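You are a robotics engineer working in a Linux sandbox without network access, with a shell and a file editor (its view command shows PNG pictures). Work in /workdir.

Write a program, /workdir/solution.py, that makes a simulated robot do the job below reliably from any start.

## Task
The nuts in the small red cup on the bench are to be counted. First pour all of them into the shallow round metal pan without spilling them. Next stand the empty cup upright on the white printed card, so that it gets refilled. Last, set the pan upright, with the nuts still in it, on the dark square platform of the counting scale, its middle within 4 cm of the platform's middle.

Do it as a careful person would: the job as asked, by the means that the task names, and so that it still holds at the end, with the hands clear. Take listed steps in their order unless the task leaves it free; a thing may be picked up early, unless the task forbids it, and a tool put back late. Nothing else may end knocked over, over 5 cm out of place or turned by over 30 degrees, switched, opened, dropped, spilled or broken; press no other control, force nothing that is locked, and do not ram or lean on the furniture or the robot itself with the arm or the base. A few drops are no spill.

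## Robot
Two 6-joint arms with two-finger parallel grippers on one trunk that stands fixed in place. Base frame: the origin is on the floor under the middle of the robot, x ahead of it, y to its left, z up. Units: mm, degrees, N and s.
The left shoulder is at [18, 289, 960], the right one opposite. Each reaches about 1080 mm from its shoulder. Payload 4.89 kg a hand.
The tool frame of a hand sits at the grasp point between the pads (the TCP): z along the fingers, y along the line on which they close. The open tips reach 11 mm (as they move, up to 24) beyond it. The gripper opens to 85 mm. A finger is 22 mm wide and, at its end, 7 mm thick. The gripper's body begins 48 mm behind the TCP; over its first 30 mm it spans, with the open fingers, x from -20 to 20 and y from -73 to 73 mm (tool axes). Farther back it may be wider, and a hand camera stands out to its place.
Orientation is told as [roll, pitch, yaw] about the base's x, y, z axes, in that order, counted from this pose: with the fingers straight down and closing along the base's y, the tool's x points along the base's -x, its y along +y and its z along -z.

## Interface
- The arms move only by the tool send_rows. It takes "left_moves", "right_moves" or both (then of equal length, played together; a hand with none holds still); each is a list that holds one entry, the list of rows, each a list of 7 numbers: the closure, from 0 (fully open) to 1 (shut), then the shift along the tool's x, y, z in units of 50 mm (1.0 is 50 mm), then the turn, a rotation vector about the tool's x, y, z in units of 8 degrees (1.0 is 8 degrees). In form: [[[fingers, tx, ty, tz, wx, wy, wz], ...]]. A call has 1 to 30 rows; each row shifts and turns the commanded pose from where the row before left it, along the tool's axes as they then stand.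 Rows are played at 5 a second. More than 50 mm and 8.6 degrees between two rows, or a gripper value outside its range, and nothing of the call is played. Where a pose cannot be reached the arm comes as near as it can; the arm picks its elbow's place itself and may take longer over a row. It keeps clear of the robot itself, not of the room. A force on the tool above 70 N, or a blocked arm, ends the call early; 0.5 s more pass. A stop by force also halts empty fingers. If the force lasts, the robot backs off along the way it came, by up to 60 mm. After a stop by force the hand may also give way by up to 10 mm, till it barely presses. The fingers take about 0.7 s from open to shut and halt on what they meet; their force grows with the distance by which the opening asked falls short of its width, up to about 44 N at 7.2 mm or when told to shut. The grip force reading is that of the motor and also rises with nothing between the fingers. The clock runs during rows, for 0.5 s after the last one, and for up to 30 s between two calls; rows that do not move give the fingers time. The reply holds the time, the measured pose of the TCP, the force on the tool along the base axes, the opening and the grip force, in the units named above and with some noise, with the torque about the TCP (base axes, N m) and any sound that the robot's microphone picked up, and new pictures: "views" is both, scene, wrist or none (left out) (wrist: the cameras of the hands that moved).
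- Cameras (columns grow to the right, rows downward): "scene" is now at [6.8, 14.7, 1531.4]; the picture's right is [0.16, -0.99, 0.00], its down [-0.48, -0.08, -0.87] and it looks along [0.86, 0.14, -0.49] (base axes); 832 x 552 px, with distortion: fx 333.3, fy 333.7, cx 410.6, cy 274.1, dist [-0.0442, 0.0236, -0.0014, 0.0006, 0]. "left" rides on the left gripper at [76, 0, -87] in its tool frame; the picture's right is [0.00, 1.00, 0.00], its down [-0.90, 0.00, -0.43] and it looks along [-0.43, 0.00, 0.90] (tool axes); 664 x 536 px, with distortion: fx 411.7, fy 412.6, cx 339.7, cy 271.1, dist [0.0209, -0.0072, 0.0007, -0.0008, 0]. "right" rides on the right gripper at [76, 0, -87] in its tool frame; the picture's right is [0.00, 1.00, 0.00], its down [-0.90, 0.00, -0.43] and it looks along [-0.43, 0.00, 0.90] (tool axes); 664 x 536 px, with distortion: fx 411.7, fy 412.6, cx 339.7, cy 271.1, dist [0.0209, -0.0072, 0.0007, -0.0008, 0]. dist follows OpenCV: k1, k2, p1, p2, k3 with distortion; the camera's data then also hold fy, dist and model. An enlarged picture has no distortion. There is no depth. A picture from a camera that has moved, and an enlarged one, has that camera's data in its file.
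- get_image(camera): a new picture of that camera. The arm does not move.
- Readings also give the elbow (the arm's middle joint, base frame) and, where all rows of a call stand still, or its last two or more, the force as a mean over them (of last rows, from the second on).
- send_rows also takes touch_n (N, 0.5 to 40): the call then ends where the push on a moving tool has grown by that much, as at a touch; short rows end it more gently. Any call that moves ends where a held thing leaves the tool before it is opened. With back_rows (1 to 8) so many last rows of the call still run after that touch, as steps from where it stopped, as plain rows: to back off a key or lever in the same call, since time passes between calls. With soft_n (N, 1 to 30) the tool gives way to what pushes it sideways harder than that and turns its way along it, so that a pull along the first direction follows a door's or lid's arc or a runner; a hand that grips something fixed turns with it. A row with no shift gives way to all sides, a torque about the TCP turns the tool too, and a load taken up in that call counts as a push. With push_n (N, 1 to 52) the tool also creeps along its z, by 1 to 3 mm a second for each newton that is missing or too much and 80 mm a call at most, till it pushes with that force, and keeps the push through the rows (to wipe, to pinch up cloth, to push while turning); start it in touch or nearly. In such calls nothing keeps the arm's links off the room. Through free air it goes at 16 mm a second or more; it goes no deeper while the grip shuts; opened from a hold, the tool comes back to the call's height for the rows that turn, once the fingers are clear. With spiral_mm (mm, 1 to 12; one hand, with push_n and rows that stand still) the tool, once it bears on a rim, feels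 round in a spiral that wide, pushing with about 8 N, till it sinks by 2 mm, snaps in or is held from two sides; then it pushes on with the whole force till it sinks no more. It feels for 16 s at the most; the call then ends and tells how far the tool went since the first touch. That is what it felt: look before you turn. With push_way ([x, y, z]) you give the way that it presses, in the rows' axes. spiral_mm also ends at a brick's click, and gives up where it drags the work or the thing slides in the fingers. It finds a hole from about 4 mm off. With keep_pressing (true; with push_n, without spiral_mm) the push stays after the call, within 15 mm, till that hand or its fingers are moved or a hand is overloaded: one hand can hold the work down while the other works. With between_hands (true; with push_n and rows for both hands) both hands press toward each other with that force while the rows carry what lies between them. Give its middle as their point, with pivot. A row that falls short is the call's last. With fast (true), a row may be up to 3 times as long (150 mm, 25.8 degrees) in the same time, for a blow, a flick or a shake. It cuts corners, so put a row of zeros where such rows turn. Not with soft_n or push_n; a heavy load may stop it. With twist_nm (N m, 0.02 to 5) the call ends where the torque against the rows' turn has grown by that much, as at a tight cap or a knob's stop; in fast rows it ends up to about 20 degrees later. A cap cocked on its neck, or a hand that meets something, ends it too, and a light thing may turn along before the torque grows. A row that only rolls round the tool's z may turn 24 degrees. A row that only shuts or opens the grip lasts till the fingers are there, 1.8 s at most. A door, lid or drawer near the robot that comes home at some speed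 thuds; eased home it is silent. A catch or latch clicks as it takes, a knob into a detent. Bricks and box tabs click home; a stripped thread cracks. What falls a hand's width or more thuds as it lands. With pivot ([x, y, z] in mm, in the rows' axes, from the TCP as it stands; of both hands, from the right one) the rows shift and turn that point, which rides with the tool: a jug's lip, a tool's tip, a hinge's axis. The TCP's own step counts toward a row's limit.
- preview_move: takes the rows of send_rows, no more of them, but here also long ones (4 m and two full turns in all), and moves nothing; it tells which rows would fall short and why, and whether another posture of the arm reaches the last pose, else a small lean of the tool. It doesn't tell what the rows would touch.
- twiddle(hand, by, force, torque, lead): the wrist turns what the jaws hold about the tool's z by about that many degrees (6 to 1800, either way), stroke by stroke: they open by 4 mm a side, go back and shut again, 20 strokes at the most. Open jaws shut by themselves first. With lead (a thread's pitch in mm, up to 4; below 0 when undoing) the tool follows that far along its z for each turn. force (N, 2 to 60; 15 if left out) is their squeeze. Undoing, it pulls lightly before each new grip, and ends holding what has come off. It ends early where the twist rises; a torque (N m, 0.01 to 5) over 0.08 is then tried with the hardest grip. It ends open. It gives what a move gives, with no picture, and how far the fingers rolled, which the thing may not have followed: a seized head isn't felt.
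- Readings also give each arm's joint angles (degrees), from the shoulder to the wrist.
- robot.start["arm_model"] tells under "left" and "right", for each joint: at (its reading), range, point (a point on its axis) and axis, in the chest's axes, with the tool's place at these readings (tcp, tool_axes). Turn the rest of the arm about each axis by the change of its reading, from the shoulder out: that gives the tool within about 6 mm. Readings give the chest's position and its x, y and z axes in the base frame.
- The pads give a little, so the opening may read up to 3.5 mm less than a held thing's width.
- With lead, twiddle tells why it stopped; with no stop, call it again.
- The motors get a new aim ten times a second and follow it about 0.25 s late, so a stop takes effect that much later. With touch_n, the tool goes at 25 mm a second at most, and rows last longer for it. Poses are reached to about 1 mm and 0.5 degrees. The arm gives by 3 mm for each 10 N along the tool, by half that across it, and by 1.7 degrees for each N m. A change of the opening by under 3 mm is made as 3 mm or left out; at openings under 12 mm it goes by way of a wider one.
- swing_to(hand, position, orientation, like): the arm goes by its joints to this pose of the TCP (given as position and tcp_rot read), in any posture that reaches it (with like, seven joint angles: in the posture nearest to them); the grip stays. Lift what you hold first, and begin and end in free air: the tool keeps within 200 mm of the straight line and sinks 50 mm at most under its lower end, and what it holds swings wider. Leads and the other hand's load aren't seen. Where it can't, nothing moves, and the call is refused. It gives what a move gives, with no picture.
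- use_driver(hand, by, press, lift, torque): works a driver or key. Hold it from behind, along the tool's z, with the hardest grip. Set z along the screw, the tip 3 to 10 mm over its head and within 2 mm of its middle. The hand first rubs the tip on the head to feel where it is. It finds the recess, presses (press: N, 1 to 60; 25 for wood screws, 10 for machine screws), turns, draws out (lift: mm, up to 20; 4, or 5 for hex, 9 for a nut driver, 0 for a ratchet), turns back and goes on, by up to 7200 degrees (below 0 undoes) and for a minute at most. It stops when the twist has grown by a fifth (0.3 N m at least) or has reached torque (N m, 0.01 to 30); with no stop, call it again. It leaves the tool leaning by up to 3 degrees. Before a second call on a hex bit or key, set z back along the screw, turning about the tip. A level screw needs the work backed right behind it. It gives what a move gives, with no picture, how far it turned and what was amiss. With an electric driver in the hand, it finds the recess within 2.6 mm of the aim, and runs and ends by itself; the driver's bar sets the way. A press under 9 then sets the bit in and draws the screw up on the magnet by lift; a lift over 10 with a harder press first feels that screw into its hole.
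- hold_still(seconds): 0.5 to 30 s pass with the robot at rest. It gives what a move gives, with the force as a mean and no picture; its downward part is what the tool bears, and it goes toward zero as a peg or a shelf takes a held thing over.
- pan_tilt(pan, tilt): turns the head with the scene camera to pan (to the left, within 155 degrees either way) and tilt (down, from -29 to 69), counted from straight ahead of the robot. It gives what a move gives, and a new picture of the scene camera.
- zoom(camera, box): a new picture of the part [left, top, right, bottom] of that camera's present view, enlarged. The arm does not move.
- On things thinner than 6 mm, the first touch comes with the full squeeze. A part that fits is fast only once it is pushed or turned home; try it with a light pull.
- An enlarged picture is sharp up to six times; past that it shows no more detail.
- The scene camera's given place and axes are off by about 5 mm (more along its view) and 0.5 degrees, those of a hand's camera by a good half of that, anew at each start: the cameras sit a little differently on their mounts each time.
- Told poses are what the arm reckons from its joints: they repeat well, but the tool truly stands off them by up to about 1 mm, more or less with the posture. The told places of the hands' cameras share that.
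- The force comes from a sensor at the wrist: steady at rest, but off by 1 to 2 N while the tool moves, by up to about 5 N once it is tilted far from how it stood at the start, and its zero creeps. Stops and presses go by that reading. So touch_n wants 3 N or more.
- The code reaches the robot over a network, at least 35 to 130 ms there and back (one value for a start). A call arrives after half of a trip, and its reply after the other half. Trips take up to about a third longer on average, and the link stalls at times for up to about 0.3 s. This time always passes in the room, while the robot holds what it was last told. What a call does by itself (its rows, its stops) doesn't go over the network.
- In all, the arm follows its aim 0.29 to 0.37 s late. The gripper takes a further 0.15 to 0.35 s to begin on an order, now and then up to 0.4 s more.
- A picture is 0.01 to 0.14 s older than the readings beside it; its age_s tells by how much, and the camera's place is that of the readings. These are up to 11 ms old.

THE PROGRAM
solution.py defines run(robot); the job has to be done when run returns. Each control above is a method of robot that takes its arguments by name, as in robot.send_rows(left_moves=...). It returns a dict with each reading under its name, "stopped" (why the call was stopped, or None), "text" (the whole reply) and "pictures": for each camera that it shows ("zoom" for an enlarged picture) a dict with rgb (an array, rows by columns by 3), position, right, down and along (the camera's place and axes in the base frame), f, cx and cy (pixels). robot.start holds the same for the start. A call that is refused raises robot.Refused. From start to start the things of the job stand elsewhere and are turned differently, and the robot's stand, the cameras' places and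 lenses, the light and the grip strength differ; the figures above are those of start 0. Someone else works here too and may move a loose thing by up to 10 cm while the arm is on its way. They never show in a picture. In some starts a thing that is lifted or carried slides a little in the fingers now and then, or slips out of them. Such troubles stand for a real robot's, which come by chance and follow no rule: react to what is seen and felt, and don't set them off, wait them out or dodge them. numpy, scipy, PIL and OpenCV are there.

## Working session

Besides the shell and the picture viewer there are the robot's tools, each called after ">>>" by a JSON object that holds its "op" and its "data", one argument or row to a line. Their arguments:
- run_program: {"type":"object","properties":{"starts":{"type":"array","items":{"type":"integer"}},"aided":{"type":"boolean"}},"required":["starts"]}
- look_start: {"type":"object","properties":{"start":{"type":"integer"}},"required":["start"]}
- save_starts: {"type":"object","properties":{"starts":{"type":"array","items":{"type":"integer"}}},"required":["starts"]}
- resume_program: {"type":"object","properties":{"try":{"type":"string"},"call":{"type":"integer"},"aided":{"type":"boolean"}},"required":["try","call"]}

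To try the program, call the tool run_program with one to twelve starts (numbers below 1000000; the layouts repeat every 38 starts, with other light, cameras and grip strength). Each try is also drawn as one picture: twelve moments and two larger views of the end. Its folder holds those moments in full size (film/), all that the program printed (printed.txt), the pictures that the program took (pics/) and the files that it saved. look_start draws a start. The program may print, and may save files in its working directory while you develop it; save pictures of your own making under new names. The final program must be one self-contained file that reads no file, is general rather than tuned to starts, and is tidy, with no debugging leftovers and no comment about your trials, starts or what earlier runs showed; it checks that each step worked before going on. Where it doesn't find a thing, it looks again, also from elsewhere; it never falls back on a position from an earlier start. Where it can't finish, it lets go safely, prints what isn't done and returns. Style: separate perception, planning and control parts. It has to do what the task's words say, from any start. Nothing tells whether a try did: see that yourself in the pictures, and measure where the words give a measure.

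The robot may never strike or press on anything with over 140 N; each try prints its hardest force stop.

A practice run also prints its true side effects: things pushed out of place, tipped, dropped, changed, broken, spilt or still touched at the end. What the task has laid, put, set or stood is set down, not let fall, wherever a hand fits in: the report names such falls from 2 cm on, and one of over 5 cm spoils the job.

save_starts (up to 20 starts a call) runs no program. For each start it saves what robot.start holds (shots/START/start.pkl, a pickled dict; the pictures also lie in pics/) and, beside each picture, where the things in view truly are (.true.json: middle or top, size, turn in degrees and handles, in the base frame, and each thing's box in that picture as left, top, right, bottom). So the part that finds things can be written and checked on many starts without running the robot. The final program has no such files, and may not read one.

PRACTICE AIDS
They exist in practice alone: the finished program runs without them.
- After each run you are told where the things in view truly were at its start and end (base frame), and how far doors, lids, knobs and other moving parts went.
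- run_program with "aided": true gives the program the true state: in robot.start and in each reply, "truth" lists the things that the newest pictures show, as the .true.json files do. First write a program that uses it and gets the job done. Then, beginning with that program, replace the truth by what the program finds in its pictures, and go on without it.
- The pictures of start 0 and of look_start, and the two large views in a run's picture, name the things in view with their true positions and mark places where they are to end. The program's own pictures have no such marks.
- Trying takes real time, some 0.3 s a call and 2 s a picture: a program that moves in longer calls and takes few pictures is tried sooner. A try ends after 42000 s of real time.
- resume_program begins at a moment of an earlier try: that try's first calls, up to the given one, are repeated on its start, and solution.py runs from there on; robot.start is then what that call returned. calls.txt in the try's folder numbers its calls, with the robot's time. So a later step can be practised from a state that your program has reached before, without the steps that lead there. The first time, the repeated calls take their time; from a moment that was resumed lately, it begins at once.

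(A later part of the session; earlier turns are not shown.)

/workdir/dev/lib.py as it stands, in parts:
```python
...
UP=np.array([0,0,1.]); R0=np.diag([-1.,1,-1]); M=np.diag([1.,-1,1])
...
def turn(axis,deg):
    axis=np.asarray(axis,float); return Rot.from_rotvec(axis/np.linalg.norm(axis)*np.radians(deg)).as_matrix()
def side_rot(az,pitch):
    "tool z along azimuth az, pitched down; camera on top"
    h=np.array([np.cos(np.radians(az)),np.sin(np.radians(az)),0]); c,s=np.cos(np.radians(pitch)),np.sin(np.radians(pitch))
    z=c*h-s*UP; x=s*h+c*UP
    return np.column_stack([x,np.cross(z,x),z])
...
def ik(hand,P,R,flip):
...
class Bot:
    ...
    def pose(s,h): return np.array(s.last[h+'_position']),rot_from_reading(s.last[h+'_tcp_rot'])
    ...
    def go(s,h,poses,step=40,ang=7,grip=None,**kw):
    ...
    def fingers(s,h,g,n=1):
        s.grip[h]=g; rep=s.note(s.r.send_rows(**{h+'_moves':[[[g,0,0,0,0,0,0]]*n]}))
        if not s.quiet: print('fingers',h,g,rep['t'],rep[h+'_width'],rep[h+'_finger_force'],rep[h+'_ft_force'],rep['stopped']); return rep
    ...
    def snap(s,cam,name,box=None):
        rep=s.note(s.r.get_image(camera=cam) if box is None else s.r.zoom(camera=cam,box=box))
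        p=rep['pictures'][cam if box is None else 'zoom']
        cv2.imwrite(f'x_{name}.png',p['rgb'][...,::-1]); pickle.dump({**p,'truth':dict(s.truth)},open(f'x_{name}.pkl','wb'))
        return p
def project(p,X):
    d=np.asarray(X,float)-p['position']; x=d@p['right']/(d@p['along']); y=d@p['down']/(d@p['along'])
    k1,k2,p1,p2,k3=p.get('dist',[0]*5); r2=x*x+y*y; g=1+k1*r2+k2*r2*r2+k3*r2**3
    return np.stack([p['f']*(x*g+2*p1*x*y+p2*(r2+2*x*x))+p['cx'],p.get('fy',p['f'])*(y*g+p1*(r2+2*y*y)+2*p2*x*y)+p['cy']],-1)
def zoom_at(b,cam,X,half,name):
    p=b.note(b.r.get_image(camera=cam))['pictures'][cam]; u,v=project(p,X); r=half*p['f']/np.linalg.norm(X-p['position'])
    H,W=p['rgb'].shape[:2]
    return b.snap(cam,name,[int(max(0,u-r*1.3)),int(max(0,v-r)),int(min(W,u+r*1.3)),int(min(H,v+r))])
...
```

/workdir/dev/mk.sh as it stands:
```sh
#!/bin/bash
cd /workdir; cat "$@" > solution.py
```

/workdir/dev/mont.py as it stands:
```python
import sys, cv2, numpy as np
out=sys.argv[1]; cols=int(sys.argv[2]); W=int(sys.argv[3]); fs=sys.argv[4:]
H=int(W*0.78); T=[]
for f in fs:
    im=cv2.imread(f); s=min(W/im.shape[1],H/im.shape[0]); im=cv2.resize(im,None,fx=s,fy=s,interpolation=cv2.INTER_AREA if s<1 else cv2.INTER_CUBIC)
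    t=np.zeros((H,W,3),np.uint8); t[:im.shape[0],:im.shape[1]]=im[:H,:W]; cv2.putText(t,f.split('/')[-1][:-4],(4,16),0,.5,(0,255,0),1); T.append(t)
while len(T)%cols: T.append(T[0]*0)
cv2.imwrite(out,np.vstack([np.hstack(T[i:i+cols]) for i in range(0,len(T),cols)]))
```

>>> {"op": "resume_program", "data": {
  "try": "runs/004_start1",
  "call": 16,
  "aided": true
}}

```text
start 1: the program ran to its end; ended at 62 s after 35 calls; force stops 0; side effects: nut cup is still touched; picture: runs/006_start1/film.png
truly, at the start (base frame, mm): nut cup middle [659.0, -169.0, 898.0], turned -5.0 degrees; soil pan middle [710.0, 200.0, 885.0], turned 0.0 degrees; test card middle [657.0, -344.0, 861.0], turned -142.0 degrees; counting scale pan top top [870.0, -30.0, 932.0], turned -90.0 degrees; counting scale switch middle [743.0, -125.0, 896.0], turned to -0.0 degrees (shut 0.0, open 24.0); counting scale tare key middle [744.0, -80.0, 900.0], slid to -0.0 (shut 0.0, open 3.0)
truly, at the end (base frame, mm): nut cup middle [730.0, 148.0, 990.0], turned 9.0 degrees; soil pan middle [710.0, 200.0, 885.0], turned 0.0 degrees; label printer print key middle [839.0, 337.0, 910.0], slid to -0.0 (shut 0.0, open 3.0); counting scale pan middle [870.0, -30.0, 931.0], slid to 0.0 (shut -1.0, open 7.0); counting scale tare key middle [744.0, -80.0, 900.0], slid to -0.0 (shut 0.0, open 3.0); counting scale middle [870.0, -30.0, 890.0], turned -90.0 degrees; counting scale switch middle [743.0, -125.0, 896.0], turned to -0.0 degrees (shut 0.0, open 24.0); label printer middle [899.0, 380.0, 902.0], turned -90.0 degrees; label printer lid middle [946.0, 380.0, 965.0], turned to -0.0 degrees (shut 0.0, open 100.0); pasted circuit board middle [690.0, 540.0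, 868.0], turned -85.0 degrees
truly, parts that move: counting scale switch turns from 0 (shut) to 24 (open) degrees: -0 at the start, -0 to -0 on the way, -0 at the end; counting scale tare key slides from 0 (shut) to 3 (open) mm: -0 at the start, -0 to -0 on the way, -0 at the end; counting scale pan slides from -1 (shut) to 7 (open) mm: 0 at the start, 0 to 0 on the way, 0 at the end; label printer print key slides from 0 (shut) to 3 (open) mm: -0 at the start, -0 to -0 on the way, -0 at the end; label printer lid turns from 0 (shut) to 100 (open) degrees: -0 at the start, -0 to -0 on the way, -0 at the end
70 [-1.29, -2.85, 0.82] [37.5, 48.7, 0.0, 52.7, -9.7, -115.4, -63.9] []
80 [-1.24, -2.48, 0.69] [38.8, 50.3, 0.0, 51.6, -8.0, -120.0, -74.0] []
90 [-1.28, -2.49, 0.98] [40.3, 51.8, 0.0, 51.2, -4.5, -124.6, -83.7] []
100 [-0.66, -2.61, 0.89] [41.5, 52.6, 0.0, 50.1, -2.1, -128.4, -94.4] []
110 [-0.43, -2.9, 2.14] [42.7, 53.4, 0.0, 49.5, 1.6, -131.7, -106.1] []
120 [-0.79, -3.01, 1.9] [43.7, 53.6, 0.0, 50.6, 7.1, -134.0, -117.9] []
130 [-0.33, -2.96, 2.43] [44.4, 53.7, 0.0, 52.5, 14.3, -135.1, -130.8] []
```

```bash
cd /workdir/runs/006_start1; python3 ../../dev/mont.py ../../dev/m.png 4 450 x_w70.png x_w80.png x_w90.png x_w100.png x_w110.png x_w120.png x_w130.png x_end.png x_s90.png x_s110.png x_s130.png x_send.png
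```

```text
(no output)
```

View /workdir/dev/m.png

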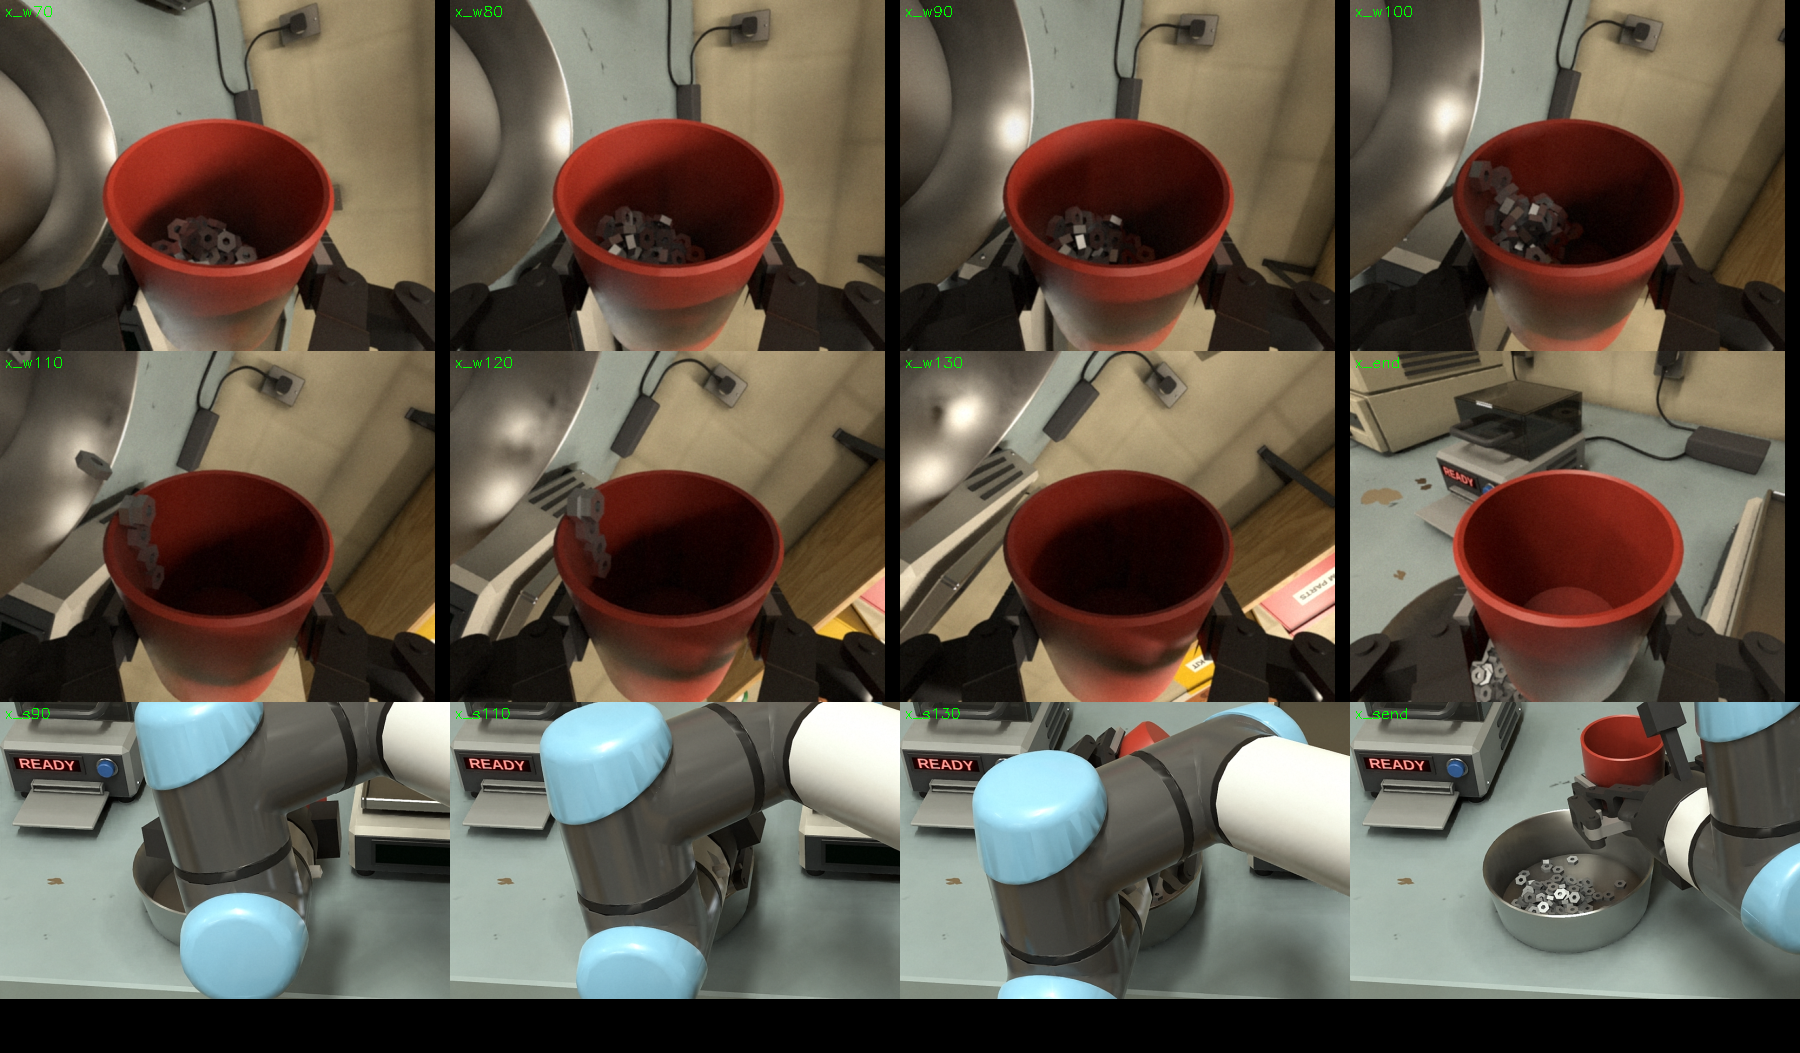

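```bash
cd /workdir; cat > dev/e4.py <<'E'
def run(robot):
    b=Bot(robot); b.quiet=True; b.grip['right']=1.
    P,R=b.pose('right')
    R=side_rot(20,15)
    b.go('right',[(np.array([650,-200,1050.]),R)])
    robot.pan_tilt(pan=15,tilt=20)
    for nm,Rr,w in (('y',turn(UP,-70)@R0,66),('x',turn(UP,20)@R0,85),('x',turn(UP,20)@R0,66),('x',turn(UP,20)@R0,30),('x',turn(UP,20)@R0,2)):
        P=np.array([560,220,1400.])
        b.go('left',[(P,Rr)],grip=1-w/85); b.fingers('left',1-w/85,4)
        p=zoom_at(b,'scene',P+[0,0,80],130,f'hand{nm}{w}')
        P,Rr=b.pose('left'); im=p['rgb'][...,::-1].copy()
        ax=Rr[:,0] if nm=='y' else Rr[:,1]
        for a in range(-100,101,20):
            q=project(p,[P+a*ax+20*Rr[:,2],P+a*ax-180*Rr[:,2]]).astype(int); cv2.line(im,tuple(q[0]),tuple(q[1]),(0,255,0) if a else (0,0,255),1); cv2.putText(im,str(a),tuple(q[0]+[-10,12]),0,.4,(255,255,0),1)
        for z in range(-180,21,20):
            q=project(p,[P-100*ax+z*Rr[:,2],P+100*ax+z*Rr[:,2]]).astype(int); cv2.line(im,tuple(q[0]),tuple(q[1]),(0,255,0) if z else (0,0,255),1); cv2.putText(im,str(z),tuple(q[0]),0,.4,(255,255,0),1)
        cv2.imwrite(f'g_{nm}{w}.png',im)
    pan=np.array([710,200,860.])
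    G=pan+[0,72,46]
    b.go('left',[(G+[0,0,150],R0)],grip=1-36/85)
    b.snap('left','above')
    b.go('left',[(G,R0)],step=15)
    b.fingers('left',1,1)
    def rel(tag):
        P,R=b.pose('left'); c=b.truth['soil pan']
        print('   ',tag,'pan-tcp',np.round(np.array(c['centre'])-P),'tilt',c['tilt'],'w',b.last['left_width'],'F',b.last['left_ft_force'],b.last['left_wrist_torque'],b.last['stopped'])
    rel('shut'); b.snap('left','shut')
    for z in (10,30,110):
        b.go('left',[(G+[0,0,z],R0)],step=10); rel(f'up{z}')
    b.snap('left','up')
    T=np.array([870,-30+72,932+46.])
    print(ik('left',T,R0,False))
    b.go('left',[(T+[0,0,38],R0)],step=25); rel('over')
    b.snap('left','over')
    b.go('left',[(T+[0,0,-10],R0)],step=5,touch_n=4); rel('down'); print(b.pose('left')[0])
E
dev/mk.sh dev/lib.py dev/e4.py
```

```text
(no output)
```

>>> {"op": "resume_program", "data": {
  "try": "runs/006_start1",
  "call": 51,
  "aided": true
}}

```text
start 1: the program ran to its end; ended at 102 s after 34 calls; force stops 0; side effects: soil pan is still touched; nut cup is still touched; picture: runs/007_start1/film.png
truly, at the start (base frame, mm): nut cup middle [659.0, -169.0, 898.0], turned -5.0 degrees; soil pan middle [710.0, 200.0, 885.0], turned 0.0 degrees; test card middle [657.0, -344.0, 861.0], turned -142.0 degrees; counting scale pan top top [870.0, -30.0, 932.0], turned -90.0 degrees; counting scale switch middle [743.0, -125.0, 896.0], turned to -0.0 degrees (shut 0.0, open 24.0); counting scale tare key middle [744.0, -80.0, 900.0], slid to -0.0 (shut 0.0, open 3.0)
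truly, at the end (base frame, mm): nut cup middle [650.0, -199.0, 1065.0], turned -6.0 degrees; soil pan middle [860.0, -14.0, 965.0], turned 0.0 degrees; test card middle [657.0, -344.0, 861.0], turned -142.0 degrees; counting scale pan top top [870.0, -30.0, 932.0], turned -90.0 degrees; counting scale pan middle [870.0, -30.0, 931.0], slid to 0.2 (shut -1.0, open 7.0); counting scale middle [870.0, -30.0, 890.0], turned -90.0 degrees; counting scale switch middle [743.0, -125.0, 896.0], turned to -0.0 degrees (shut 0.0, open 24.0); counting scale tare key middle [744.0, -80.0, 900.0], slid to -0.0 (shut 0.0, open 3.0); label printer print key middle [839.0, 337.0, 910.0], slid to -0.0 (shut 0.0, open 3.0); label printer lid middle [946.0, 380.0, 965.0], turned to -0.0 degrees (shut 0.0, open 100.0); label printer middle [899.0, 380.0, 902.0], turned -90.0 degrees; foam pad middle [1198.0, 144.0, 878.0]; parts tray middle [960.0, -300.0, 880.0], turned -88.0 degrees; counting scale cord middle [1179.0, -125.0, 874.0]; label printer cord middle [1190.0, 285.0, 874.0]; ball bearing middle [1150.0, -250.0, 865.0], turned 0.0 degrees
truly, parts that move: counting scale switch turns from 0 (shut) to 24 (open) degrees: -0 at the start, -0 to -0 on the way, -0 at the end; counting scale tare key slides from 0 (shut) to 3 (open) mm: -0 at the start, -0 to -0 on the way, -0 at the end; counting scale pan slides from -1 (shut) to 7 (open) mm: 0 at the start, 0 to 0.2 on the way, 0.2 at the end; label printer print key slides from 0 (shut) to 3 (open) mm: -0 at the start, -0 to -0 on the way, -0 at the end; label printer lid turns from 0 (shut) to 100 (open) degrees: -0 at the start, -0 to -0 on the way, -0 at the end; reflow oven start key slides from 0 (shut) to 3 (open) mm: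 -0 at the start, -0 to -0 on the way, -0 at the end
    shut pan-tcp [ -0. -70. -21.] tilt 0 w 6.0 F [0.2, -1.0, 2.4] [-0.64, -0.03, 0.02] None
    up10 pan-tcp [  0. -68. -26.] tilt 5 w 4.4 F [0.7, -1.0, 2.3] [-0.63, 0.06, 0.0] None
    up30 pan-tcp [ -1. -66. -33.] tilt 11 w 2.8 F [-0.1, 0.2, -2.7] [0.15, -0.03, -0.01] None
    up110 pan-tcp [  0. -68. -35.] tilt 9 w 2.8 F [0.4, 0.3, -2.9] [0.12, 0.07, 0.0] None
(array([16.39507944, 71.64750551,  0.        , 71.64750551, 90.        ,
       16.39507944]), np.False_)
    over pan-tcp [  0. -67. -35.] tilt 9 w 2.8 F [0.2, 0.3, -2.5] [0.13, 0.04, 0.01] None
STOPPED stopped in row 7 (left hand): the force on the tool changed by as much as was asked; the commanded pose now lies on the row's line, as far along as the tool got
    down pan-tcp [ -1. -68. -33.] tilt 7 w 2.8 F [0.3, -0.7, -2.4] [0.03, 0.04, 0.01] stopped in row 7 (left hand): the force on the tool changed by as much as was asked; the commanded pose now lies on the row's line, as far along as the tool got
[860.9  53.7 997.7]
```

```bash
cd /workdir/runs/007_start1; python3 ../../dev/mont.py ../../dev/m.png 3 620 g_y66.png g_x85.png g_x66.png g_x30.png g_x2.png x_above.png x_shut.png x_up.png x_over.png
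```

```text
(no output)
```

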